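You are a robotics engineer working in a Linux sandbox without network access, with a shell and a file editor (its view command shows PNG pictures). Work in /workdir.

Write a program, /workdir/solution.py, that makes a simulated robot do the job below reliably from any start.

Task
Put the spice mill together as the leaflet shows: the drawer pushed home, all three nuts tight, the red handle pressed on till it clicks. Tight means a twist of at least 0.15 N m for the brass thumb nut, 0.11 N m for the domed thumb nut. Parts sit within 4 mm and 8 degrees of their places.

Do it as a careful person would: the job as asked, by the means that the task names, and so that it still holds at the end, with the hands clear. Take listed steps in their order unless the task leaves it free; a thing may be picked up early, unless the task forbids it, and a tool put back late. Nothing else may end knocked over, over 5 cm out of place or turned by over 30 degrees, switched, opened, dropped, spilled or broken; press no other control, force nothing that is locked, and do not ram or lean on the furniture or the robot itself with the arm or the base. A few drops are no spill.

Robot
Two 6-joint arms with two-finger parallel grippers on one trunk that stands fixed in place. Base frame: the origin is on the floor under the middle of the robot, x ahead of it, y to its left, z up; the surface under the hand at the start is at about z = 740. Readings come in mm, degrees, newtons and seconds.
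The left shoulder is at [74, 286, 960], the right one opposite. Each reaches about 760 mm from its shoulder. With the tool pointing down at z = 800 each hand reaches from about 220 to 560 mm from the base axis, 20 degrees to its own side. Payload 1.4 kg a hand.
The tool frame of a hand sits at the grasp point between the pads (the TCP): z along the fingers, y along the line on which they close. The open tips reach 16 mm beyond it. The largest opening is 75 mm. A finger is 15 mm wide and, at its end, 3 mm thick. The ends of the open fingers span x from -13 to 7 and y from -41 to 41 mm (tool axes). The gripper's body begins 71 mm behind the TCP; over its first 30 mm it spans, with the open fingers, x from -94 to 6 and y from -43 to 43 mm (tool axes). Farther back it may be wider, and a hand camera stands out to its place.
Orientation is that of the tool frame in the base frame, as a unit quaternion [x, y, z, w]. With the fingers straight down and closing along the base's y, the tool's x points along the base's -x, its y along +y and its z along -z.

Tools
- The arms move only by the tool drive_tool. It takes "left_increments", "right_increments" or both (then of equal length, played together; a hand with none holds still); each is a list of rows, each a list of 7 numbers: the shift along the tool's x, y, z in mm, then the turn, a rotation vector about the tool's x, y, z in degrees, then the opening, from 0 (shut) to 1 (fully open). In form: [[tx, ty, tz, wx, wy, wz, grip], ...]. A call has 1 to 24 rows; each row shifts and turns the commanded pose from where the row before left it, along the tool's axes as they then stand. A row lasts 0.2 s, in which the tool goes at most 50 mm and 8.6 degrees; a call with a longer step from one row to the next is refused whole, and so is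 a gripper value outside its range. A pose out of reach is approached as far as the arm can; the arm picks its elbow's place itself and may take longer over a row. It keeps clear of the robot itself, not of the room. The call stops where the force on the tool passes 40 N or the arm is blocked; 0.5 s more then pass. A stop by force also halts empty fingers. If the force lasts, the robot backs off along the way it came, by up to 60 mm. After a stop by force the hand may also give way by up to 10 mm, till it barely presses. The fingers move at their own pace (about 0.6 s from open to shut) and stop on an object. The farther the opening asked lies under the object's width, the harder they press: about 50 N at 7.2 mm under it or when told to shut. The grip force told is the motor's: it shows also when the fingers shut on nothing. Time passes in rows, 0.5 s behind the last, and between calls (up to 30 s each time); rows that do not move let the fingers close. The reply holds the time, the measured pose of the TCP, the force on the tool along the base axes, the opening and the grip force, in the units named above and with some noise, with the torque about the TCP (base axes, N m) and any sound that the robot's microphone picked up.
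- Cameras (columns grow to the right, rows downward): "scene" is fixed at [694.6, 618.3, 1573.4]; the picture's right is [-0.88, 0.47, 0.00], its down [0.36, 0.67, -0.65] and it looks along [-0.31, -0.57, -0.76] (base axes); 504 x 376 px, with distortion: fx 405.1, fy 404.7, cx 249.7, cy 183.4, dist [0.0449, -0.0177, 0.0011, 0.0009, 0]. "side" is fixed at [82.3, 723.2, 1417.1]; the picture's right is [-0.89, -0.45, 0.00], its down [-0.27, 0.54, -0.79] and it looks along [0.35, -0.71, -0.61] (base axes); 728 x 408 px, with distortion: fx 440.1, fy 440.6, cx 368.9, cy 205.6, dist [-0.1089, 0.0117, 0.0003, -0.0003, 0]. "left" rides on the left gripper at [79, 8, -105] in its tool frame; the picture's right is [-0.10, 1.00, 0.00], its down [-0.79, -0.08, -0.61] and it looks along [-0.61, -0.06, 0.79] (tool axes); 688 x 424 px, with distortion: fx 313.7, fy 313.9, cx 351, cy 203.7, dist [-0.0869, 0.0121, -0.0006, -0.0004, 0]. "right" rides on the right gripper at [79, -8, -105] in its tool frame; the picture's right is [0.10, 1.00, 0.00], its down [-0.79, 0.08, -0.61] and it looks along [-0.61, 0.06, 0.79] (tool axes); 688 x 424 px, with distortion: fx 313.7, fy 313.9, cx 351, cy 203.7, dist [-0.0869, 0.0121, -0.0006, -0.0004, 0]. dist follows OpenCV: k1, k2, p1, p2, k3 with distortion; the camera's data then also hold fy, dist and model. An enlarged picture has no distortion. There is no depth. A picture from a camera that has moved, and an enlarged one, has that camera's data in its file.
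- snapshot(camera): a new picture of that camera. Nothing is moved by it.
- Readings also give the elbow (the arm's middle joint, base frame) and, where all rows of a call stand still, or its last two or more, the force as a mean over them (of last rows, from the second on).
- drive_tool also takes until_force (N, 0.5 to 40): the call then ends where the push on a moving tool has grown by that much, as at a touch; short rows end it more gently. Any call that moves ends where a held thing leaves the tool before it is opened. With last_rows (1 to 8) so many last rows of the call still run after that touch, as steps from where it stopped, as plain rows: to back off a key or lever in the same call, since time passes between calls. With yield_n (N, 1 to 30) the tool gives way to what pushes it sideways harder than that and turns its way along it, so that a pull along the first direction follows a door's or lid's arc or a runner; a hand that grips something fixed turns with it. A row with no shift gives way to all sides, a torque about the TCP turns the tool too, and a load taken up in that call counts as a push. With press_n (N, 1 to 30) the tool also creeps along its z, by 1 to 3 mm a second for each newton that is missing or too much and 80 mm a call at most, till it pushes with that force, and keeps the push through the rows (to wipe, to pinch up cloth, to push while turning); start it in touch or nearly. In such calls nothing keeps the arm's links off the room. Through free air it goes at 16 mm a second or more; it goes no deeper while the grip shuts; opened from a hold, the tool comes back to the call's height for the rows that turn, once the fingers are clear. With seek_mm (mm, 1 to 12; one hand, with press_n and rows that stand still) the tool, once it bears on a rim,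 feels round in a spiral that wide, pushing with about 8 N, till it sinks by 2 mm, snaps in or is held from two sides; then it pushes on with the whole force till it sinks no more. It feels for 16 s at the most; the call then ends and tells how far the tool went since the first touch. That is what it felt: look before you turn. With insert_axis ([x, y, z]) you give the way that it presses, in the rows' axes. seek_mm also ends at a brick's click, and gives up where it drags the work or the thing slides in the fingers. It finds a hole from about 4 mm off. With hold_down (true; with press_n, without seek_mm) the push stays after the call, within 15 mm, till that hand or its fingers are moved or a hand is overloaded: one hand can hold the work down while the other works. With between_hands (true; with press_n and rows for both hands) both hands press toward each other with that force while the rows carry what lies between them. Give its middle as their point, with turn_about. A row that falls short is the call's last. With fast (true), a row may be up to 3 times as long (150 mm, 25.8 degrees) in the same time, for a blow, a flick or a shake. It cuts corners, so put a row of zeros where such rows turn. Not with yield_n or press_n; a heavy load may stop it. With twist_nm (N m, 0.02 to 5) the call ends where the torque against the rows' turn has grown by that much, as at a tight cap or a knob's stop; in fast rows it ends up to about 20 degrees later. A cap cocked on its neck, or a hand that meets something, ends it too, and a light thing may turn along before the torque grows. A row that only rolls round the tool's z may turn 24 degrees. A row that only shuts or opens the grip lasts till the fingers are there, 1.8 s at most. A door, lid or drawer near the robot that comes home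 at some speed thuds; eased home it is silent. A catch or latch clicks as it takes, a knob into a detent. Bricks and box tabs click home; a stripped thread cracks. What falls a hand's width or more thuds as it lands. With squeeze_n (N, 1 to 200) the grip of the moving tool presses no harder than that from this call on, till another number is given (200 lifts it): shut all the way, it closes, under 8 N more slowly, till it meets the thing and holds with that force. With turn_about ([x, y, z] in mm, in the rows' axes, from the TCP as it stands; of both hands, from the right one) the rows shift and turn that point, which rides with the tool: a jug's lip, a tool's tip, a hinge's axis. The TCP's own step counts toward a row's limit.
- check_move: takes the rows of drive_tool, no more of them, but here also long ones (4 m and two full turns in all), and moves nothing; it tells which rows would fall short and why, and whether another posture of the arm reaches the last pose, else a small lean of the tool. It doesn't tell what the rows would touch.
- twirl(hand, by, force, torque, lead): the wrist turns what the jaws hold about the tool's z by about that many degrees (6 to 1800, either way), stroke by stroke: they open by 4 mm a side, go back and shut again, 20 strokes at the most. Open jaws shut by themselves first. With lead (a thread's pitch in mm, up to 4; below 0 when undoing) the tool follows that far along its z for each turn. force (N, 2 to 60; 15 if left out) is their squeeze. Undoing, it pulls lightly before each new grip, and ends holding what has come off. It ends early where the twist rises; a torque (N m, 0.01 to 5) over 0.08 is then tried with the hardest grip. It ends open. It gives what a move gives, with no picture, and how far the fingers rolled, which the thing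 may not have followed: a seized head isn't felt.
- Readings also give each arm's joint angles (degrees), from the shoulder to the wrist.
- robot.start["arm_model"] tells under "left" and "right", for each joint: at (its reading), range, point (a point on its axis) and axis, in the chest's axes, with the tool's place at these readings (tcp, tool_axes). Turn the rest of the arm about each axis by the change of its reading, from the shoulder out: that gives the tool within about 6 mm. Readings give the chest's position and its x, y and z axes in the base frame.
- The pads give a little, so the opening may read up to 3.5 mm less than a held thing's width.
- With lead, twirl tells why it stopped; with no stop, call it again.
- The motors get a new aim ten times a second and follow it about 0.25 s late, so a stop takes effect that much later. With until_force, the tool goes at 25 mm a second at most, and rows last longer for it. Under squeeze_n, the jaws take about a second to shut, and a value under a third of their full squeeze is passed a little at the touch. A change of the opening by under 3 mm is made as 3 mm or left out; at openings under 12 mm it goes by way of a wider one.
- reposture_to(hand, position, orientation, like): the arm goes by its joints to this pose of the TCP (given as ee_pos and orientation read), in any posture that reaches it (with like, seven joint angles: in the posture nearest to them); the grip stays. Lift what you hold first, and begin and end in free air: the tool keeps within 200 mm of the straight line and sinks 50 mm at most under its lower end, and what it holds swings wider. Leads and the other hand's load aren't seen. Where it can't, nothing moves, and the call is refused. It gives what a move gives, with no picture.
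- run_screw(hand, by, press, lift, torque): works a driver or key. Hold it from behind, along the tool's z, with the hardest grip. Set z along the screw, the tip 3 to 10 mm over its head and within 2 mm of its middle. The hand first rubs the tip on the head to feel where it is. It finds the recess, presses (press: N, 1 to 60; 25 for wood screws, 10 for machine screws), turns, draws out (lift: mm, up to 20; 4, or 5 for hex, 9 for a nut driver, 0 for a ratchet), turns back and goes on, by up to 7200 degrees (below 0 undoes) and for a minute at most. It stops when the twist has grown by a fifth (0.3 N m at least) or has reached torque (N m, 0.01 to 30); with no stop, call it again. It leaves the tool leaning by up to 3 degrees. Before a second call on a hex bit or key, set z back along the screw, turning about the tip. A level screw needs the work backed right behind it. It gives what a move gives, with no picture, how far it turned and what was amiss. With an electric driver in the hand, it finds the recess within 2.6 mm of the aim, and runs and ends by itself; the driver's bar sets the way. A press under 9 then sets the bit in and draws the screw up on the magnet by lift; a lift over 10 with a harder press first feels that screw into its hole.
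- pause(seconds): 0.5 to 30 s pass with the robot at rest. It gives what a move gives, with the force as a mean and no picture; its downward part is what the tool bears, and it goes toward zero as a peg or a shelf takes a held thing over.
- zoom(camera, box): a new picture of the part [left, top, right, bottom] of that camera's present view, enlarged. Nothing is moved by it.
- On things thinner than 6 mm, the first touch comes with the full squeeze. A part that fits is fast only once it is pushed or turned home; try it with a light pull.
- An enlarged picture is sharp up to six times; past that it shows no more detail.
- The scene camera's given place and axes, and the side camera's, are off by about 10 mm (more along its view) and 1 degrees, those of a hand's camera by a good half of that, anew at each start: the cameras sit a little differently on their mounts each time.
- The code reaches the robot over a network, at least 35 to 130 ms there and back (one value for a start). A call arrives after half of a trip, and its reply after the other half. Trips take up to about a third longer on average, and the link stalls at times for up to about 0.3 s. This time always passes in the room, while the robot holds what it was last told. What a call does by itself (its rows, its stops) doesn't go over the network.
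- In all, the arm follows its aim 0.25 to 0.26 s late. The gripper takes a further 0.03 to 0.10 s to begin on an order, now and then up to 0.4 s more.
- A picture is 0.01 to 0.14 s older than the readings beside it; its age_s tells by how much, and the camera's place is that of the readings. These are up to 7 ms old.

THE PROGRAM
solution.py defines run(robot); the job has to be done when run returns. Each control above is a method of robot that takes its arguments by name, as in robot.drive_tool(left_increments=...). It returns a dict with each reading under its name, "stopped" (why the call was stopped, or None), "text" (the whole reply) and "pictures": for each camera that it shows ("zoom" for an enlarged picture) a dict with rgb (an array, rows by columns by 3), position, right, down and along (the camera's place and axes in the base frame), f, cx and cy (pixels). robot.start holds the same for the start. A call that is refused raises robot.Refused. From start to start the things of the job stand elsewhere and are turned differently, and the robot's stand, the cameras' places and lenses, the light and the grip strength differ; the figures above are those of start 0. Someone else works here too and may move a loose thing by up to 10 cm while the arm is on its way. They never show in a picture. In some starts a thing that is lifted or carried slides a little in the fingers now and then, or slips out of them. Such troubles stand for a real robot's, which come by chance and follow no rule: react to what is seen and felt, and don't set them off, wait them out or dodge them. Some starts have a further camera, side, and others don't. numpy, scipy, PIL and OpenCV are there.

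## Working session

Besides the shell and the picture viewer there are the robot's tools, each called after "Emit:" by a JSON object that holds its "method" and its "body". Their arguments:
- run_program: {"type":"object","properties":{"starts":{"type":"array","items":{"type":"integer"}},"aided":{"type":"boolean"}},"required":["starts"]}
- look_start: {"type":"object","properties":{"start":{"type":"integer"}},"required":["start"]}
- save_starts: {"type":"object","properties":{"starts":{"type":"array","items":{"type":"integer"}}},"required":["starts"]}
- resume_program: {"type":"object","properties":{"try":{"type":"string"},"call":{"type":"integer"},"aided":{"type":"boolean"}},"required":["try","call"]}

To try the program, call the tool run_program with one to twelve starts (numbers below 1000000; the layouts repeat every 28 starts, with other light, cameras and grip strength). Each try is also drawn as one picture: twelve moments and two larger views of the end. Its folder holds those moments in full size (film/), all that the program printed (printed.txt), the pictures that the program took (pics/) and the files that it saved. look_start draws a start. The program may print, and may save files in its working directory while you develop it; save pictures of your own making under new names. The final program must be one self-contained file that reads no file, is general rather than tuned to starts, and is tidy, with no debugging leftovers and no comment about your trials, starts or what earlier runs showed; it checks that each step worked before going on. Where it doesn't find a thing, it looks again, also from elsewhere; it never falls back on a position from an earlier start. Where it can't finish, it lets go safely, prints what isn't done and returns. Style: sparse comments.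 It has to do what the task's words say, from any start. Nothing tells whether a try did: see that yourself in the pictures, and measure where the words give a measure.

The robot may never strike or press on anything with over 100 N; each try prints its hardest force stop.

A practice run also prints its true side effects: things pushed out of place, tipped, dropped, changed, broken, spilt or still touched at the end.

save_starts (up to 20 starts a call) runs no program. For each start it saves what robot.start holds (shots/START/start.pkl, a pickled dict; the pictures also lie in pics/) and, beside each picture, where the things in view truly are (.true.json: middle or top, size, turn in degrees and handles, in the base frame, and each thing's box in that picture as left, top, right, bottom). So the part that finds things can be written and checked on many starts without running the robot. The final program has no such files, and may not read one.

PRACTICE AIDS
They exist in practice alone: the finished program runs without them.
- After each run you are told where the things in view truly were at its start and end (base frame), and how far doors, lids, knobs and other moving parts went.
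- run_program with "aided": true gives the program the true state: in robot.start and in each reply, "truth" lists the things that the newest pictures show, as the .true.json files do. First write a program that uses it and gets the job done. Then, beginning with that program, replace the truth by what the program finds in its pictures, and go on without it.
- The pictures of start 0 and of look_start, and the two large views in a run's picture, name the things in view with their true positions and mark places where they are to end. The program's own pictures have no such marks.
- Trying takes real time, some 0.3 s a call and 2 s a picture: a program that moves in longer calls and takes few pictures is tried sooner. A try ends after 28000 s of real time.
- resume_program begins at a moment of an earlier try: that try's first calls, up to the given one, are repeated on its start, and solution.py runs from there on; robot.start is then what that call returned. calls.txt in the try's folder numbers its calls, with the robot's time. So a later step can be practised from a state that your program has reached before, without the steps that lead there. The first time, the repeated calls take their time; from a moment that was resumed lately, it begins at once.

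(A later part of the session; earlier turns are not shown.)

```bash
cd /workdir; cat src/h_job.py
```

```text
# ---------------------------------------------------------------- turning nuts

PROBE = 10.0
THREAD = 2200.0  # degrees that run a nut down


class Strokes:
    """A hand's way of turning a nut: its grip and the yaws between which it goes to and fro."""

    def __init__(self, bench, hand, point, grip, high, span):
        self.bench, self.hand, self.point, self.grip, self.high, self.span = bench, hand, point, grip, high, span
        self.opened = (grip.width + 11) / 75

    def tool(self, turned):
        return standing(apply(self.bench.body.pose, self.point), self.high - turned) @ self.grip.pose

    @property
    def turned(self):
        return wrap(self.high + 90 - heading(self.hand.pose[:3, 1]) - 150) + 150

    @property
    def lag(self):
        return (self.hand.kin.inverse(self.hand.reading) - self.hand.goal)[5]

    @property
    def torque(self):
        return self.hand.reply[self.hand.name + '_ft_torque'][2]

    def arc(self, start, end, step=8.2):
        return [self.hand.reach(self.tool(turned)) for turned in np.linspace(start, end, int(abs(end - start) / step) + 2)[1:]]

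    def take(self):
        if not self.hand.pinch(self.grip.width):
            raise Trouble('the fingers missed a nut')

    def probe(self):
        """Takes hold and turns a little. Tells the twist (N m) that holds the wrist back."""
        self.take()
        slack = self.lag
        self.hand.drive(self.arc(0, PROBE, 5) + self.arc(PROBE, PROBE))
        return (slack - self.lag) / SOFTNESS[5] / np.cos(np.radians(self.grip.lean))

    def release(self, then=()):
        path = self.arc(self.turned, self.turned) * 3 + list(then)
        self.hand.drive(path, grips=[self.opened] * len(path), fast=True)

    def back(self):
        self.release(self.arc(self.turned, 0, 19) + self.arc(0, 0) * 2)


class Fitter(Handler):
    """Does up the nuts and the handle."""

    clicked = False

    def strokes(self, part, point, hands, leans, enough, bias):
        """The way of turning a nut that has most room. Each degree of lean counts as so many of stroke."""
        cloud, best = self.cloud(part, *(self.parts[name] for name in ('spindle', 'crank') if not any(point[:2]))), (-np.inf, None)
        yaws = range(-180, 400, 4)
        for grip, hand in itertools.product(part.grips[:len(LEANS + SIDEWAYS)], hands):
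            rooms = []
            for yaw in yaws if grip.lean in leans and enough + 3 - bias * abs(grip.lean) > best[0] else ():
                tool = standing(apply(self.body.pose, point), yaw) @ grip.pose
                room = min(hand.slack(tool), hand.slack(moved(tool, 25 * UP))) + 3
                room = min(room, self.gap(tool, cloud, grip.width - 2, grip.width + 11)) if room > 6 else 0
                rooms = (rooms + [room])[-enough // 4 - 1:] if room > 6 else []
                span = 4 * len(rooms) - 4
                if span > 24 and (merit := span + np.mean(rooms) / 8 - bias * abs(grip.lean)) > best[0]:
                    best = (merit, Strokes(self, hand, point, grip, yaw, span))
        if best[1] is None:
            raise Trouble('there is no room to turn the %s' % part.name)
        note('strokes', best[1].hand.name, best[1].grip.lean, best[1].high, best[1].span)
        return best[1]

    def straddle(self, strokes):
        """Brings the open fingers to both sides of a nut."""
        hand = strokes.hand
        hand.grip = strokes.opened
        self.travel(hand, moved(strokes.tool(0), 25 * UP))
        self.sight_mill(hand.look(apply(self.body.pose, [strokes.point]), 60))
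        hand.line(strokes.tool(0), 8)
        hand.settle(strokes.tool(0), 1.2, 1, 2.5)

    def tighten_brass(self, name):
        """Turns a brass nut, stroke by stroke, until the wrist feels that it is tight."""
        part = self.parts[name]
        seat = frame((*part.seat[:2, 3], 82.5))
        strokes = self.strokes(part, seat[:3, 3], self.hands, LEANS[:6], 220, 3)
        hand, turned = strokes.hand, 0.0
        self.use(hand)
        self.straddle(strokes)
        for count in itertools.count(1):
            twist = strokes.probe()
            note('stroke', count, turned, twist, strokes.torque)
            if twist > 0.2:
                break
            if twist < 0.07:
                hand.drive(strokes.arc(PROBE, strokes.span), twist_nm=0.17)
            turned += strokes.turned
            strokes.back()
            if turned > THREAD + 800 or count > 90:
                raise Trouble('the %s does not come tight' % name)
            if count % 4 == 0:
                self.sight_mill(hand.look(self.body.corners(self.body.pose)), 2.5)
                hand.line(strokes.tool(0))
        strokes.release()
        hand.rise(30)
        part.seat = seat
        if self.measure(part, seat, 7 * UP, hand) > 2.2:
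            raise Trouble('the %s has not gone down its thread' % name)

    def run_down_dome(self):
        """Runs the domed nut down. The hand bears on it, so that the spindle does not turn along."""
        part, seat = self.parts['domed nut'], shift(z=163.3)
        left = THREAD if part.seat[2, 3] > 168 else 360 * self.measure(part, seat, 7 * UP)
        if left == np.inf:
            raise Trouble('the domed nut does not show on the spindle')
        strokes = self.strokes(part, (0, 0, 165.5), self.hands, LEANS[:6], 220, 3)
        hand, part.seat = strokes.hand, shift(z=166)
        self.use(hand)
        self.straddle(strokes)
        for count in itertools.count(1):
            strokes.take()
            hand.press(10, part.middle)
            hand.drive(strokes.arc(0, np.clip(left, PROBE, strokes.span)))
            left -= max(strokes.turned, PROBE)
            note('stroke', count, left, strokes.torque)
            hand.press(0)
            if left < PROBE:
                break
            strokes.back()
            if count % 4 == 0:
                self.sight_mill(hand.look(self.body.corners(self.body.pose)), 2.5)
                hand.line(strokes.tool(0))
        strokes.release()
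        hand.rise(30)
        if self.measure(part, seat, 7 * UP, hand) > 2.2:
            raise Trouble('the domed nut has not gone down its thread')
        part.seat = seat

    def view_crank(self, hand=None):
        crank = self.parts['crank']
        points = apply(crank.pose, crank.cloud)
        self.sight_crank(hand.look(points, 50) if hand else self.views_of(points, 1, 200, crank, pad=60)[0])

    def hold_crank(self, hand, force):
        """Takes the crank by the end of its arm, brings it round to its place and bears down on it, so that it binds the spindle."""
        crank = self.parts['crank']
        ends = grips((85, 0, 3), 13.4, -20, 8, (180,), (34, 42, 50)) + grips((85, 0, 3), 13.4, -20, 8, (0,), (-50, -60))
        takes, puts = (self.options(crank, [pose], 25 * UP, grips=ends) for pose in (crank.pose, self.body.pose @ DROOPING))
        take = cheapest({key: option for key, option in takes.items() if option.hand is hand}, puts)[1]
        if take is None:
            raise Trouble('the end of the crank is out of reach')
        note('hold', take.grip.lean, take.cost)
        self.use(hand)
        hand.grip = 34 / 75
        self.travel(hand, moved(take.tool, 30 * UP))
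        self.view_crank(hand)
        hand.line(crank.pose @ take.grip.pose, 8)
        hand.settle(crank.pose @ take.grip.pose, 1.5, 1, 2.5)
        if not hand.pinch(take.grip.width):
            raise Trouble('the fingers missed the crank')
        hand.drive([hand.reach(blend(crank.pose, self.body.pose @ DROOPING, t) @ take.grip.pose) for t in np.linspace(0, 1, 8)])
        crank.pose, crank.seat = self.body.pose @ DROOPING, DROOPING
        hand.press(force, apply(crank.pose, (85, 0, 3)))
        note('held', hand.width, (hand.pose - crank.pose @ take.grip.pose)[:3, 3], hand.force)
        self.blocked = np.vstack([apply(hand.pose, surface_points(block(*box.T), 8)) for box in HOUSINGS] + [surface_points(gripper(13).at(hand.pose))])

    def tighten_dome(self):
        """The right hand binds the spindle with the crank while the left one turns the nut until the twist stops it."""
        part, (left, right) = self.parts['domed nut'], self.hands
        self.view_crank()
        self.hold_crank(right, 22)
        strokes = self.strokes(part, (0, 0, 164.8), [left], (42, 50, 60), 60, 0.01)
        self.straddle(strokes)
        firm = 0
        for count in range(18):
            right.press(22 + count // 2)
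            strokes.take()
            left.drive(strokes.arc(0, strokes.span, 6), twist_nm=0.17)
            firm = firm + 1 if left.reply['stopped'] else 0
            note('stroke', firm, strokes.turned, right.force)
            strokes.back()
            TELL(self, left) if firm == 3 else 0
            if firm == 3:
                break
        left.rise(25)
        self.blocked = NOTHING
        self.park(left)
        right.press(0)
        self.let_go(right, 34, 30)
        if firm < 3:
            raise Trouble('the domed nut does not come tight')

    def take_handle(self):
        """Takes hold of the handle where it sits on the crank. Returns the way in which it is held."""
        handle = self.parts['handle']
        option = min(self.options(handle, [handle.pose], 30 * UP).values(), key=score, default=None)
        if option is None:
            raise Trouble('the handle is out of reach')
        hand, grip = option.hand, option.grip
        self.use(hand)
        hand.grip = (grip.width + 12) / 75
        self.travel(hand, moved(option.tool, 30 * UP))
        self.view_crank(hand)
        tool = spun(handle.pose, option.pose) @ grip.pose
        hand.line(tool, 8)
        hand.settle(tool, 1.2, 1, 2.5)
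        if not hand.pinch(grip.width):
            raise Trouble('the fingers missed the handle')
        return option

    def crank_astray(self):
        return wrap(heading(self.parts['crank'].seat[:3, 0]) + 90)

    def swing_crank(self, option, spring):
        """Brings the crank round by the handle, past its place by as many degrees as it will spring back, and lets go."""
        handle, crank, hand = self.parts['handle'], self.parts['crank'], option.hand
        goal = turn(z=-spring * np.clip(self.crank_astray(), -1, 1)) @ DROOPING
        for share in np.linspace(0, 1, int(abs(self.crank_astray()) / 15) + 2)[1:]:
            tool = spun(self.body.pose @ blend(crank.seat, goal, share) @ HANDLE, option.pose) @ option.grip.pose
            hand.line(tool, 4)
        lead, across = 0.0, self.body.pose[:3, 0]
        for _ in range(10):
            lag = (tool - hand.pose)[:3, 3] @ across
            note('lag', lag, lead, (tool - hand.pose)[:3, 3], hand.force)
            if abs(lag) < 1.3 or abs(lead) > 35:
                break
            lead += np.clip(lag + 1.5 * np.sign(lag), -8, 8)
            hand.line(moved(tool, lead * across), 3)
        note('swung', (hand.pose - tool)[:3, 3], hand.force)
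        crank.seat, handle.seat = DROOPING, DROOPING @ HANDLE
        self.set_mill(self.body.pose)
        self.let_go(hand, option.grip.width + 12, 35)

    def press_handle(self):
        """Presses the handle down its pin until it clicks."""
        handle, option = self.parts['handle'], self.take_handle()
        hand = option.hand
        hand.heard = ''
        for force in range(9, 37, 3):
            hand.press(force, handle.middle)
            note('press', option.grip.lean, force, hand.pose[:3, 3], hand.force)
            if 'snap' in hand.heard or 'click' in hand.heard:
                self.clicked = True
                hand.press(0)
                self.swing_crank(option, 3)
                return
        raise Trouble('the handle does not click')

    def set_crank(self):
        """Sees to it that the crank points the way that the leaflet shows."""
        spring, side = 3.0, 0
        for allowed in (1.5, 1.5, 1.5, 2, 2.5, 6):
            self.view_crank()
            astray = self.crank_astray()
            if abs(astray) < allowed:
                return
            spring, side = np.clip(spring + 0.8 * side * astray, 0, 9), np.sign(astray)
            self.swing_crank(self.take_handle(), spring)
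        raise Trouble('the crank does not stay in its place')


# ---------------------------------------------------------------- the job

# Ways for the drawer's nose: down the mill's face into the opening, and to and fro across it.
ENTRIES = (((-96, 0, 4), (-90, 0, -3)), ((-90, 6, -1), (-90, -6, -1), (-89, 0, -1)))


class Assembler(Fitter):
    """Follows the leaflet."""

    def sweep(self, place):
        """Points that the drawer and the mill pass over on their way to a place, and those needed round it."""
        def patch(pose, x, y):
            return apply(pose, [(a, b, 20) for a in np.linspace(*x, 24) for b in np.linspace(-y, y, 24)])

        start = self.body.pose
        return np.vstack([patch(start, (-215 if self.parts['drawer'].seat is None else -80, -60), 58), patch(place, (-110, 103), 102),
                          *(patch(blend(start, place, t), (-80, 68), 68) for t in np.linspace(0, 1, 6))])

    def in_the_way(self, parts, sweep):
        way = cKDTree(sweep[:, :2])
        return [part for part in parts if way.query(apply(part.pose, part.cloud)[:, :2])[0].min() < 10]

    def strays(self):
        return [part for part in self.placed() if part.spin and part.seat is None and all(
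            norm((home - part.pose)[:2, 3]) > 8 for home in self.homes(part))]

    def choose_place(self):
        """A place between the boards where the hands can work on the mill from straight above."""
        start, best, yaw = self.body.pose, (np.inf, self.body.pose), heading(self.body.pose[:3, 0])
        left, right = (hand.kin.base[:2] for hand in self.hands)
        hemmed = [part for part in self.strays() if norm(part.middle - start[:3, 3]) < 190 and self.ease(part) > 4]
        for x, y in itertools.product(range(-130, 61, 10), range(-70, 71, 10)):
            pose = standing(self.centre + (x, y, 0), yaw - np.clip(yaw, -22, 22))
            corners = apply(pose, list(itertools.product((-72, 80), (-80, 80), (0,))))
            if (self.floor(corners) == TABLE).all() and corners[:, 0].min() > self.centre[0] - 200:
                at = pose[:2, 3]
                cost = 4 * max(norm(at - right) - 375, 0) + max(norm(at - left) - 470, 0) + 0.3 * norm(at - start[:2, 3])
                if cost < best[0]:
                    cost += 120 * len(self.in_the_way(hemmed, self.sweep(pose)))
                    best = min(best, (cost, pose), key=score)
        return best[1]

    def make_room(self):
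        """Chooses a place for the mill and moves aside the parts that lie in its way or in the drawer's."""
        place = self.choose_place()
        self.reserved = self.sweep(place)
        for _ in range(10):
            ease = {part: self.ease(part) for part in self.in_the_way(self.strays(), self.reserved)}
            note('place', place[:3, 3], self.body.pose[:3, 3], 'in the way', {p.name: round(e, 1) for p, e in ease.items()})
            if min(ease.values(), default=np.inf) == np.inf:
                break
            self.fetch(min(ease, key=ease.get), None)
        return place

    def slide_drawer(self):
        """Slides the drawer in as far as the fingers on its wall allow."""
        drawer = self.parts['drawer']
        self.find(drawer)
        self.make_room()
        goal = self.fetch(drawer, self.options(drawer, [self.body.pose @ shift(-38, 0, 2) @ DRAWER], self.body.pose[:3, 0] * -85))
        hand, like = goal.hand, goal.tool
        self.travel(hand, self.aim_at(hand, DRAWER, like, (-124, 0, 6)))
        for _ in range(3):
            for x, first in ((-114, True), (-108, False)):
                hand.settle(self.line_up(hand, DRAWER, like, (x, 0, 4), first))
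            if (any(self.lead_drawer(hand, like, way) > -95.5 for way in ENTRIES)
                    and self.lead_drawer(hand, like, ((-80, 0, 0), (-38, 0, 1), (-38, 0, -1.5))) > -47):
                self.keep(hand)
                drawer.seat = shift(self.off_seat(hand, DRAWER)[0]) @ DRAWER
                self.let_go(hand, hand.width + 8, 60)
                self.set_mill(self.body.pose)
                return
            self.lead_drawer(hand, like, ((-104, 0, 1), (-124, 0, 5)))
        raise Trouble('the drawer jams')

    def lead_drawer(self, hand, like, way):
        """Moves the held drawer along a way, given as seen from its seat. Returns how far it has got."""
        for offset in way:
            hand.line(self.aim_at(hand, DRAWER, like, offset), 2 if offset[0] < -85 else 5)
            note('slid', offset, self.off_seat(hand, DRAWER))
        return self.off_seat(hand, DRAWER)[0]

    def sight_drawer(self, hand=None):
        """Looks how far the drawer stands out, and returns that."""
        drawer = self.parts['drawer']
        out = self.measure(drawer, DRAWER, np.array([-45.0, 0, 0]), hand)
        if out == np.inf:
            drawer.seat = None
            self.lose(drawer, drawer.middle)
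            raise Trouble('the drawer does not show in the mill')
        drawer.seat = shift(-out) @ DRAWER
        self.set_mill(self.body.pose)
        return out

    def push_drawer(self):
        """Pushes the drawer home by its knob, with shut fingers, unless it is there already."""
        drawer = self.parts['drawer']
        knob = Part('knob', [lathe([(0, 0), (1, 0), (0, 0.1)], sides=3)], BRASS, 0, grips((0, 0, 0), 0, -99, 6, (90, 270)), spin=False)
        out = self.sight_drawer()
        for beyond in (12, 18, 24):
            if out < 2:
                return
            drawer.pose = self.body.pose @ DRAWER
            option = min(self.options(knob, [self.body.pose @ shift(-108, 0, 24)], self.body.pose[:3, 0] * -out).values(), key=score, default=None)
            self.set_mill(self.body.pose)
            if option is None:
                raise Trouble('the drawer\'s knob is out of reach')
            hand, option.hand.grip = option.hand, 0
            self.use(hand)
            self.travel(hand, moved(option.tool, self.body.pose[:3, 0] * -out))
            for x in (2, 12 + beyond, -3):
                hand.line(moved(option.tool, self.body.pose[:3, 0] * x), 5)
            drawer.seat = DRAWER
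            hand.rise(70)
            hand.fingers(75)
            out = self.sight_drawer(hand)
        if out >= 2:
            raise Trouble('the drawer stands out')

    def fit_drawer(self):
        if self.parts['drawer'].seat is None:
            self.slide_drawer()
        self.push_drawer()

    def draw_mill(self):
        """Draws the mill over the table to where the hands reach its top."""
        for _ in range(4):
            place, start = self.make_room(), self.body.pose
            if norm((place - start)[:3, 3]) < 15 and angle(place[:3, 0], start[:3, 0]) < 8:
                break
            self.set_mill(place)
            puts = self.options(self.body, [place])
            self.set_mill(start)
            take = cheapest(self.options(self.body, [start]), puts)[1]
            if take is None:
                raise Trouble('no grip can move the mill')
            if self.pick(self.body, take, 0):
                hand = take.hand
                try:
                    hand.line(place @ inv(hand.load), 10)
                finally:
                    self.set_mill(level(hand.pose @ hand.load, TABLE))
                self.let_go(hand, hand.width + 10, 70)
                self.sight_mill(hand.look(self.body.corners(self.body.pose)))
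                if norm((place - self.body.pose)[:3, 3]) < 30 and angle(place[:3, 0], self.body.pose[:3, 0]) < 12:
                    break
        self.reserved = NOTHING

    def stack(self, name, seats, entry, stages=(0,), leans=None):
        """Lowers a part onto one of its seats. It meets the mill at the entry height, and again above each stage."""
        part, hand = self.parts[name], None
        if part.seat is None:
            self.find(part)
            goals = self.options(part, [self.body.pose @ shift(z=stages[-1]) @ seat for seat in seats], (entry + 14 - stages[-1]) * UP, leans)
            goal = self.fetch(part, goals, max(HOVER, entry + 8) if norm((part.pose - self.body.pose @ seats[0])[:2, 3]) < 6 else HOVER)
            hand, seat = goal.hand, min(seats, key=lambda seat: norm(rotvec(inv(self.body.pose @ seat) @ goal.pose)))
            self.travel(hand, self.aim_at(hand, seat, goal.tool, (entry + 14) * UP))
            for _ in range(3):
                self.approach(hand, seat, goal.tool, entry)
                down = all(self.sink(hand, seat, goal.tool, height) for height in (entry - 7, *stages) if height >= stages[-1])
                if name == 'handle':
                    seat = self.handle_seat(hand)
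                off = self.off_seat(hand, seat)
                if down and norm(off[:2]) < 5.5:
                    break
                hand.line(self.aim_at(hand, seat, goal.tool, (*off[:2], entry + 10)), 6)
            else:
                raise Trouble('the %s does not go down' % name)
            self.keep(hand)
            part.pose, part.seat = self.body.pose @ seat, seat
            self.let_go(hand, hand.width + 10, 30)
        if name == 'handle':
            self.view_crank(hand)
        off = self.measure(part, part.seat, entry * UP, hand)
        if off > 3:
            pose, part.seat = part.pose, None
            if off == np.inf:
                self.lose(part, pose[:3, 3])
            else:
                part.pose = moved(pose, off * UP)
            raise Trouble('the %s is not on its seat' % name)

    def handle_seat(self, hand=None):
        """Looks where the crank's pin is and returns the place at which the handle rests on it before it is pressed."""
        self.view_crank(hand)
        return self.parts['crank'].seat @ HANDLE @ shift(z=3.6)

    def fit_handle(self):
        self.stack('handle', [self.handle_seat()], 15, (1,), (-60, -50, *LEANS[:6]))
        if not self.clicked:
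            self.press_handle()

    def finish(self):
        self.fit_drawer()
        for hand in self.hands:
            self.park(hand)

    def steps(self):
        washers = list(zip(('first washer', 'second washer'), STUDS))
        nuts = list(zip(('first brass nut', 'second brass nut'), STUDS))
        return [('find the parts', self.survey),
                ('put the drawer in', self.fit_drawer),
                ('draw the mill within reach', self.draw_mill),
                ('put the ring burr in', self.stack, 'ring burr', [shift(z=60)], 16),
                ('put the spindle in', self.stack, 'spindle', [shift(z=52)], 35, (12, 0)),
                ('put the hopper on', self.stack, 'hopper', [shift(z=76) @ turn(z=yaw) for yaw in (-45, 135)], 65, (30, 17, 0)),
                *(('put the %s on' % name, self.stack, name, [stud @ shift(z=79.5)], 20.7, (5,)) for name, stud in washers),
                *(step for name, stud in nuts for step in (('put the %s on' % name, self.stack, name, [stud @ shift(z=89)], 11.2),
                                                           ('tighten the ' + name, self.tighten_brass, name))),
                ('put the spacer on', self.stack, 'spacer', [shift(z=126)], 49.6, (25, 0)),
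                ('put the wheel on', self.stack, 'wheel', [shift(z=138)], 37.6, (15, 0)),
                ('put the crank on', self.stack, 'crank', [CRANK], 28.6, (10, 0)),
                ('put the domed nut on', self.stack, 'domed nut', [shift(z=169)], 6.6),
                ('run the domed nut down', self.run_down_dome),
                ('tighten the domed nut', self.tighten_dome),
                ('press the handle on', self.fit_handle),
                ('turn the crank to its place', self.set_crank),
                ('check the drawer and clear the hands', self.finish)]

    def attempt(self, step, arguments, tries):
        """Does a step, recovering from troubles on the way. Tells whether it is done."""
        self.shunned = []
        for count in range(tries):
            try:
                if count:
                    self.recover()
                step(*arguments)
                return True
            except self.troubles as trouble:
                print('Trouble:', trouble)
                self.shunned += [hand.pose for hand in self.hands]
                note('TROUBLE', repr(trouble), WHERE())
        return False

    def work(self, first=0):
        steps = self.steps()
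        for number, (name, step, *arguments) in list(enumerate(steps))[first:]:
            note('===== step', number, name)
            if not self.attempt(step, arguments, 7):
                self.attempt(self.recover, (), 2)
                for hand in self.hands:
                    self.attempt(self.park, (hand,), 1)
                print('Not done:', '; '.join(step[0] for step in steps[number:]))
                return
            dump(self, number)
        print('The mill is put together.')


def run(robot):
    Assembler(robot).work()
```

```bash
cd /workdir; cat src/g_handle.py src/f_sight.py
```

```text
# ---------------------------------------------------------------- taking and putting parts

def spun(pose, like):
    """The pose, turned about its own z to come closest to another."""
    R = pose[:3, :3].T @ like[:3, :3]
    return pose @ turn(z=np.degrees(np.arctan2(R[1, 0] - R[0, 1], R[0, 0] + R[1, 1])))


class Handler(Lookout):
    """Moves parts about."""

    def pick(self, part, option, lift):
        """Takes a part. Tells whether it did: it does not if the part is not quite where it was thought to be."""
        hand, grip = option.hand, option.grip
        self.use(hand)
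        part.pose, hand.grip = option.pose, min(grip.width + 12, 75) / 75
        self.travel(hand, moved(option.tool, HOVER * UP))
        if part is self.body:
            self.sight_mill(hand.look(part.corners(part.pose)))
        else:
            self.inspect(hand, part)
        tool = (spun(part.pose, option.pose) if part.spin else part.pose) @ grip.pose
        if norm(tool[:3, 3] - option.tool[:3, 3]) > 7 or norm(rotvec(inv(tool) @ option.tool)) > 8:
            return False
        hand.line(moved(tool, 14 * UP))
        hand.line(tool, 5)
        hand.settle(tool, swing=2.5, tries=2)
        if not hand.pinch(grip.width):
            note('missed', hand.width, (inv(tool) @ hand.pose)[:3, 3])
            self.let_go(hand, grip.width + 12)
            self.lose(part, part.middle)
            raise Trouble('the fingers missed the %s' % part.name)
        note('pick', part.name, hand.name, grip.lean, 'off', (inv(tool) @ hand.pose)[:3, 3], 'width', hand.width)
        hand.part, hand.held, hand.taken = part, hand.width, option._replace(tool=tool, pose=tool @ inv(grip.pose))
        hand.load = frame((inv(hand.pose) @ tool)[:3, 3] * (1, 0, 1)) @ inv(grip.pose)
        if lift:
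            hand.bear(-part.weight, part.middle)
            hand.line(moved(hand.pose, lift * UP), 10)
        return True

    def keep(self, hand):
        """Makes sure that the hand still has its part."""
        if hand.width < hand.held - 3:
            raise Trouble('the %s slipped out of the fingers' % hand.part.name)

    def let_go(self, hand, width, rise=HOVER):
        hand.bears, hand.borne, hand.trim = 0.0, 0.0, np.zeros(6)
        hand.drive([hand.kin.inverse(hand.reading)], False)
        hand.fingers(width)
        hand.part = None
        hand.rise(rise)

    def put_down(self, option):
        hand = option.hand
        part = hand.part
        self.travel(hand, moved(option.tool, HOVER * UP))
        self.keep(hand)
        self.sight_load(hand, hand.look(part.corners(hand.pose @ hand.load)))
        pose = spun(option.pose, hand.pose @ hand.load) if part.spin else option.pose
        tool = pose @ inv(hand.load)
        if hand.slack(tool) < 0 or self.gap(tool, NOTHING, hand.width, hand.width + 12) < 0:
            pose = option.tool @ hand.load
            tool = moved(option.tool, UP * max((self.rested(part, pose) - pose)[2, 3], 0))
        hand.line(moved(tool, 8 * UP), 12)
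        hand.bear(0.3 - part.weight)
        hand.line(moved(tool, -2 * UP), 3)
        pose = hand.pose @ hand.load
        note('put down', part.name, hand.name, option.grip.lean, (hand.pose - tool)[:3, 3], hand.force)
        self.let_go(hand, hand.width + 12)
        if pose[2, 2] > 0.7:
            pose = spun(standing(pose[:3, 3]), pose)
        part.pose = option.pose if option is hand.taken else self.rested(part, pose)

    def fetch(self, part, goals, lift=HOVER):
        """Gets a part into a hand, by way of other grips where needed, and returns the goal that this grip can reach.
        Without goals, it puts the part out of the way."""
        for _ in range(8):
            take, put, last = self.route(part, goals)
            note('route', part.name, take.hand.name, take.grip.lean, take.cost, put.cost, last, put.pose[:3, 3], put.pose[2, 2])
            if self.pick(part, take, lift):
                if last:
                    return put
                self.put_down(put)
                lift = HOVER
                if goals is None:
                    return None
        raise Trouble('the %s could not be got hold of' % part.name)

    def line_up(self, hand, seat, like, offset, first=False):
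        """Looks at the held part and the mill and returns the tool pose that holds the part off its seat by the offset."""
        self.keep(hand)
        held = hand.part.corners(hand.pose @ hand.load)
        view = hand.look(np.r_[held, held - unit(self.body.pose[:3, :3] @ offset) * (35 if first else 20)], 22 if first else 10)
        self.sight_load(hand, view, 1.0 if first else 0.5)
        self.sight_mill(view, 3.0 if first else 1.0)
        DEBUG(view, [(hand.part.shape, view.tool @ hand.load), (Shape(*[p.mesh for p in self.mill()]), np.eye(4))], 'line up ' + hand.part.name)
        return self.aim_at(hand, seat, like, offset)

    def aim_at(self, hand, seat, like, offset):
        pose = self.body.pose @ frame(offset) @ seat
        return (spun(pose, like @ hand.load) if hand.part.spin else pose) @ inv(hand.load)

    def off_seat(self, hand, seat):
        """Where the held part is, as seen from its seat, in the mill's axes."""
        return (inv(self.body.pose) @ hand.pose @ hand.load)[:3, 3] - seat[:3, 3]

    def approach(self, hand, seat, like, entry):
        """Brings the held part to rest just above the place where it meets the mill."""
        tool = self.line_up(hand, seat, like, (entry + 3.5) * UP, True)
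        hand.line(tool, 6)
        for _ in range(3):
            hand.settle(tool, 0.5)
            tool = self.line_up(hand, seat, like, (entry + 3.5) * UP)
            note('above', self.off_seat(hand, seat))
            if norm(self.off_seat(hand, seat)[:2]) < 0.7:
                break

    def sink(self, hand, seat, like, height):
        """Lowers the held part along the mill's axis to a height above its seat, feeling round if it catches."""
        weight = hand.part.weight
        for radius in (2.5, 5.0, None):
            hand.bear(-weight)
            hand.line(self.aim_at(hand, seat, like, (height - 2) * UP), 3)
            top = self.off_seat(hand, seat)[2]
            note('sink', height, self.off_seat(hand, seat))
            if top < height + 1.8 or radius is None:
                return top < height + 1.8
            hand.bear(1.5 - weight)
            circle = [radius * min(k / 8, 1, (22 - k) / 3) * direction(45 * k) + UP * top for k in range(1, 23)]
            hand.drive([hand.reach(self.aim_at(hand, seat, like, offset)) for offset in circle])
            note('wiggle', radius, self.off_seat(hand, seat), hand.force)
            if self.off_seat(hand, seat)[2] < height + 1.8:
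                return True

    def recover(self):
        """Gets the hands free and clear after a trouble, and finds what has gone missing."""
        self.blocked = NOTHING
        for hand in self.hands:
            hand.press(-hand.part.weight if hand.part else 0)
            if hand.part and hand.width < hand.held - 3:
                self.lose(hand.part, hand.pose[:3, 3])
                hand.part = None
            if hand.squeezes and hand.part in (None, self.body):
                self.let_go(hand, hand.width + 12, 70)
            elif hand.pose[2, 3] < 965:
                hand.rise(70)
        if self.boards:
            self.find(self.body)
            for hand in self.hands:
                if hand.part:
                    self.use(hand)
                    self.put_down(hand.taken)
            for part in self.parts.values():
                if part.pose is None and part.last is not None:
                    self.search(part)


# ---------------------------------------------------------------- looking

SURVEY = ((250, -560, 930, -25, 0), (410, -540, 925, -75, 0), (430, -420, 925, 45, 0), (250, -340, 925, 10, -8), (380, -300, 945, 0, 15),
          (430, -230, 925, -65, 0), (330, -260, 905, 105, 0), (420, -110, 925, 75, 0), (250, -130, 930, 25, 0), (330, -30, 935, -20, 0))
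FINGER_ENDS = ((0, -48, -25), (0, 48, -25), (0, -40, 16), (0, 40, 16))


class Lookout(Finder):
    """Keeps the poses of the parts up to date."""

    def tour(self, hand, raised=0):
        """Takes a hand's camera over its half of the table, picture by picture."""
        self.use(hand)
        side, cloud = hand.kin.sign, self.cloud()
        for x, y, z, yaw, lean in SURVEY:
            y = y if side > 0 else -y - 50 * (y < -400) - 50 * (y < -500)
            angles = hand.reach(pointing((x, y, z), side * yaw, lean))
            for angles in hand.ascent(angles, 1050):
                tool = hand.pose_at(angles)
                if tool[2, 3] > max(z + raised - 1, self.safe_height()) and self.gap(tool, cloud, 0, 75) > 20:
                    self.travel(hand, tool)
                    yield hand.look()
                    break

    def survey(self):
        """Looks over the table, calibrates the arms on the pictures and finds everything in them."""
        views, mounted = [], []
        for hand in self.hands[::-1]:
            hand.fingers(75)
            for count, view in enumerate(self.tour(hand)):
                views.append(view)
                if count > 2 and hand not in mounted and find_mount(hand, hand.look(apply(hand.pose, FINGER_ENDS))):
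                    mounted.append(hand)
        if len(mounted) < 2:
            raise Trouble('a hand camera does not show its fingers')
        calibrate(self.hands, [view.hand.locate(view) for view in views])
        dump(self, 'calibrated')
        for part, candidates in self.find_all(views).items():
            self.confirm(part, candidates)
        for part in self.parts.values():
            if part.pose is None:
                self.search(part)

    def vantages(self, points, distance, *but):
        """Free hands and their poses for a clear view of some points, the best first and each from another side."""
        point, points = points.mean(0), points[::len(points) // 60 + 1]
        cloud, meshes, lowest, found = self.cloud(), self.near(point, *but), self.safe_height(), []
        for hand, yaw, lean, far in itertools.product(self.hands, range(0, 360, 30), (0, 18, 34), (1, 1.3, 1.7, 2.2)):
            tool = pointing(point, yaw, lean)
            tool = moved(tool, point - apply(tool @ hand.camera, unit((0, -0.3, 1)) * distance * far))
            if hand.part is None and tool[2, 3] > lowest and hand.slack(tool) > 4:
                shows = 1 - hidden((tool @ hand.camera)[:3, 3], points, meshes).mean() if meshes else 1
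                found.append((far + lean / 100 + norm(tool[:3, 3] - hand.pose[:3, 3]) / 1000 - 1.5 * np.log(shows + 0.01), yaw, hand, tool))
        taken = []
        for _, yaw, hand, tool in sorted(found, key=score):
            if all(abs(wrap(yaw - other)) > 45 for other in taken) and self.gap(tool, cloud, 0, 75) > 15:
                taken.append(yaw)
                yield hand, tool

    def views_of(self, points, count, distance, *but, pad=None):
        """Pictures of some points from several sides, enlarged round them if a margin is given."""
        views = []
        for hand, tool in list(itertools.islice(self.vantages(points, distance, *but), count)):
            self.use(hand)
            self.travel(hand, tool)
            views.append(hand.look(points, pad) if pad else hand.look())
        if not views:
            raise Trouble('a place is out of the cameras\' sight')
        return views

    def examine(self, part, views, reach):
        """How well enlarged pictures show a loose part at or near its pose, and its pose in them."""
        found = [self.either_way(part, views, self.adjust(part, views, part.pose, 5))]
        if found[0][0] < 0.5:
            found.append(self.identify(part, views, part.middle, reach))
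        seen, pose = max(found, key=score)
        note('examine', part.name, np.array([f[0] for f in found]), apply(pose, part.box.mean(0)), apply(pose, part.box.mean(0)) - part.middle, pose[2, 2])
        DEBUG(views[-1], [(part.shape, pose)], 'examine %s %.2f' % (part.name, seen))
        return seen, pose

    def confirm(self, part, candidates):
        """Takes a close look at the likely places of a part until one is certain. Tells whether the part was found."""
        found = [(0.24, None)]
        for seen, part.pose in candidates[:4]:
            if seen > SURE:
                found.append((seen, part.pose))
            elif not self.overlaps(part, part.pose):
                views = self.views_of(apply(part.pose, part.cloud), 2, 170 + part.radius, part, pad=18)
                found.append(self.examine(part, views, 10))
            if found[-1][0] > 0.38:
                break
        part.pose = max(found, key=score)[1]
        if part is self.body and part.pose is not None:
            self.set_mill(level(part.pose, TABLE))
        return part.pose is not None

    def search(self, part):
        """Looks for a part round the place where it was last seen, and then all over the table. Tells whether it was found."""
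        if part.last is not None:
            views = self.views_of(np.array([np.r_[part.last[:2], TABLE + 20] + 60 * direction(a) for a in AROUND]), 4, 290)
            part.last = None
            if self.confirm(part, self.candidates(part, views, Chart(views))):
                return True
        self.tours += 1
        views = [view for hand in self.hands if hand.part is None for view in self.tour(hand, self.tours % 2 * 24)]
        return self.confirm(part, self.candidates(part, views, Chart(views)))

    def find(self, part):
        if part.pose is None and not self.search(part):
            raise Trouble('the %s is nowhere to be seen' % part.name)

    def inspect(self, hand, part):
        """Looks at a loose part from where the hand is and corrects its pose."""
        seen, pose = self.examine(part, [hand.look(part.corners(part.pose), 16)], 12)
        if seen < 0.27:
            self.lose(part, part.middle)
            raise Trouble('the %s is not where it was' % part.name)
        part.pose = pose

    def sight_mill(self, view, spread=4.0, but=None):
        """Corrects the mill's pose from a picture."""
        mill, found = [part for part in self.mill() if part is not but], []
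        self.set_mill(level(self.body.pose @ shift(z=75), TABLE))
        for size in (spread, 10.0):
            found.append(refit([part.mesh for part in mill], [view], self.body.pose @ shift(z=75), (size, size, 0.8, 0.3, 0.3, size * 0.7),
                               self.near(self.body.middle, *mill), 3 * (size > 2)))
            if found[0][0] > 0.45:
                break
        seen, motion = max(found, key=score)
        note('mill', np.array([f[0] for f in found]), (motion @ self.body.pose)[:3, 3] - self.body.pose[:3, 3], rotvec(motion))
        DEBUG(view, [(Shape(*[p.mesh for p in mill]), motion)], 'mill %.2f' % seen) if seen < 0.45 else 0
        if seen < 0.3:
            self.lose(self.body, self.body.middle)
            raise Trouble('the mill is not where it was')
        self.set_mill(motion @ self.body.pose)

    def sight_load(self, hand, view, spread=1.0):
        """Corrects the held part's pose in the fingers from a picture."""
        part, found = hand.part, []
        for size in (spread, 3.5):
            found.append(refit([part.shape.at(view.tool @ hand.load)], [view], view.tool @ shift(z=11),
                               (1.5 * size, 0.4, 1.5 * size, 0.8, 3 * size, 0.8 if part.spin else 2),
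                               self.near(view.tool[:3, 3], part), 3 * (size > 0.6)))
            if found[0][0] > 0.5:
                break
        seen, motion = max(found, key=score)
        note('load', part.name, np.array([f[0] for f in found]), (lambda c: (c[:3, 3], rotvec(c)))(inv(view.tool @ shift(z=11)) @ motion @ view.tool @ shift(z=11)))
        if seen > 0.25:
            hand.load = inv(view.tool) @ motion @ view.tool @ hand.load

    def sight_on_mill(self, part, views, seat, spread):
        """How well a part shows near a place on the mill, and its pose there."""
        pose = self.body.pose @ seat
        seen, motion = refit([part.shape.at(pose)], views, self.body.pose @ frame(seat[:3, 3]), spread, self.near(pose[:3, 3], part))
        note('on mill', part.name, seen, (inv(self.body.pose) @ motion @ pose)[:3, 3], rotvec(motion))
        DEBUG(views[-1], [(part.shape, motion @ pose)], 'on mill %s %.2f' % (part.name, seen))
        return seen, inv(self.body.pose) @ motion @ pose

    def measure(self, part, seat, way, hand=None):
        """Looks how far a part stands off its seat on the way by which it goes there. Infinite if it is not on that way."""
        spread, seen, found = (*(0.7 + 2.3 * np.abs(unit(way))), 1.5, 1.5, 2), 0, seat
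        if hand:
            view = hand.look(part.corners(self.body.pose @ seat), 30)
            self.sight_mill(view, but=part)
            seen, found = self.sight_on_mill(part, [view], seat, spread)
        if seen < 0.4 or norm((found - seat)[:3, 3]) > 2.2:
            views = self.views_of(apply(self.body.pose @ seat, part.cloud), 2, 180 + part.radius / 2, part, pad=40)
            self.sight_mill(views[-1], but=part)
            seats = [frame(share * way) @ seat for share in np.linspace(0, 1, int(norm(way) / 9) + 2)]
            seen, found = max((self.sight_on_mill(part, views, guess, spread) for guess in seats), key=score)
        return (found - seat)[:3, 3] @ unit(way) if seen > 0.25 else np.inf

    def sight_crank(self, view):
        """Finds which way the crank points and how far it droops."""
        crank, handle = self.parts['crank'], self.parts['handle']
        self.sight_mill(view, but=crank)
        found = [(0.0, None)]
        for yaw in sorted(range(-180, 180, 10), key=abs):
            if max(found, key=score)[0] < 0.55:
                seat = turn(z=yaw) @ crank.seat
                seen, motion = refit([crank.shape.at(self.body.pose @ seat)], [view], self.body.pose @ seat @ shift(z=5), (0.5, 0.5, 0.7, 1, 2.5, 4),
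                                     self.near(crank.middle, crank, handle), 2)
                found.append((seen, inv(self.body.pose) @ motion @ self.body.pose @ seat))
        seen, seat = max(found, key=score)
        note('crank', seen, heading(seat[:3, 0]), seat[:3, 3], 'droop', np.degrees(-seat[2, 0]), len(found))
        DEBUG(view, [(crank.shape, self.body.pose @ seat)], 'crank %.2f' % seen)
        if seen < 0.3:
            raise Trouble('the crank does not show on the mill')
        if handle.seat is not None:
            handle.seat = seat @ inv(crank.seat) @ handle.seat
        crank.seat = seat
        self.set_mill(self.body.pose)
```

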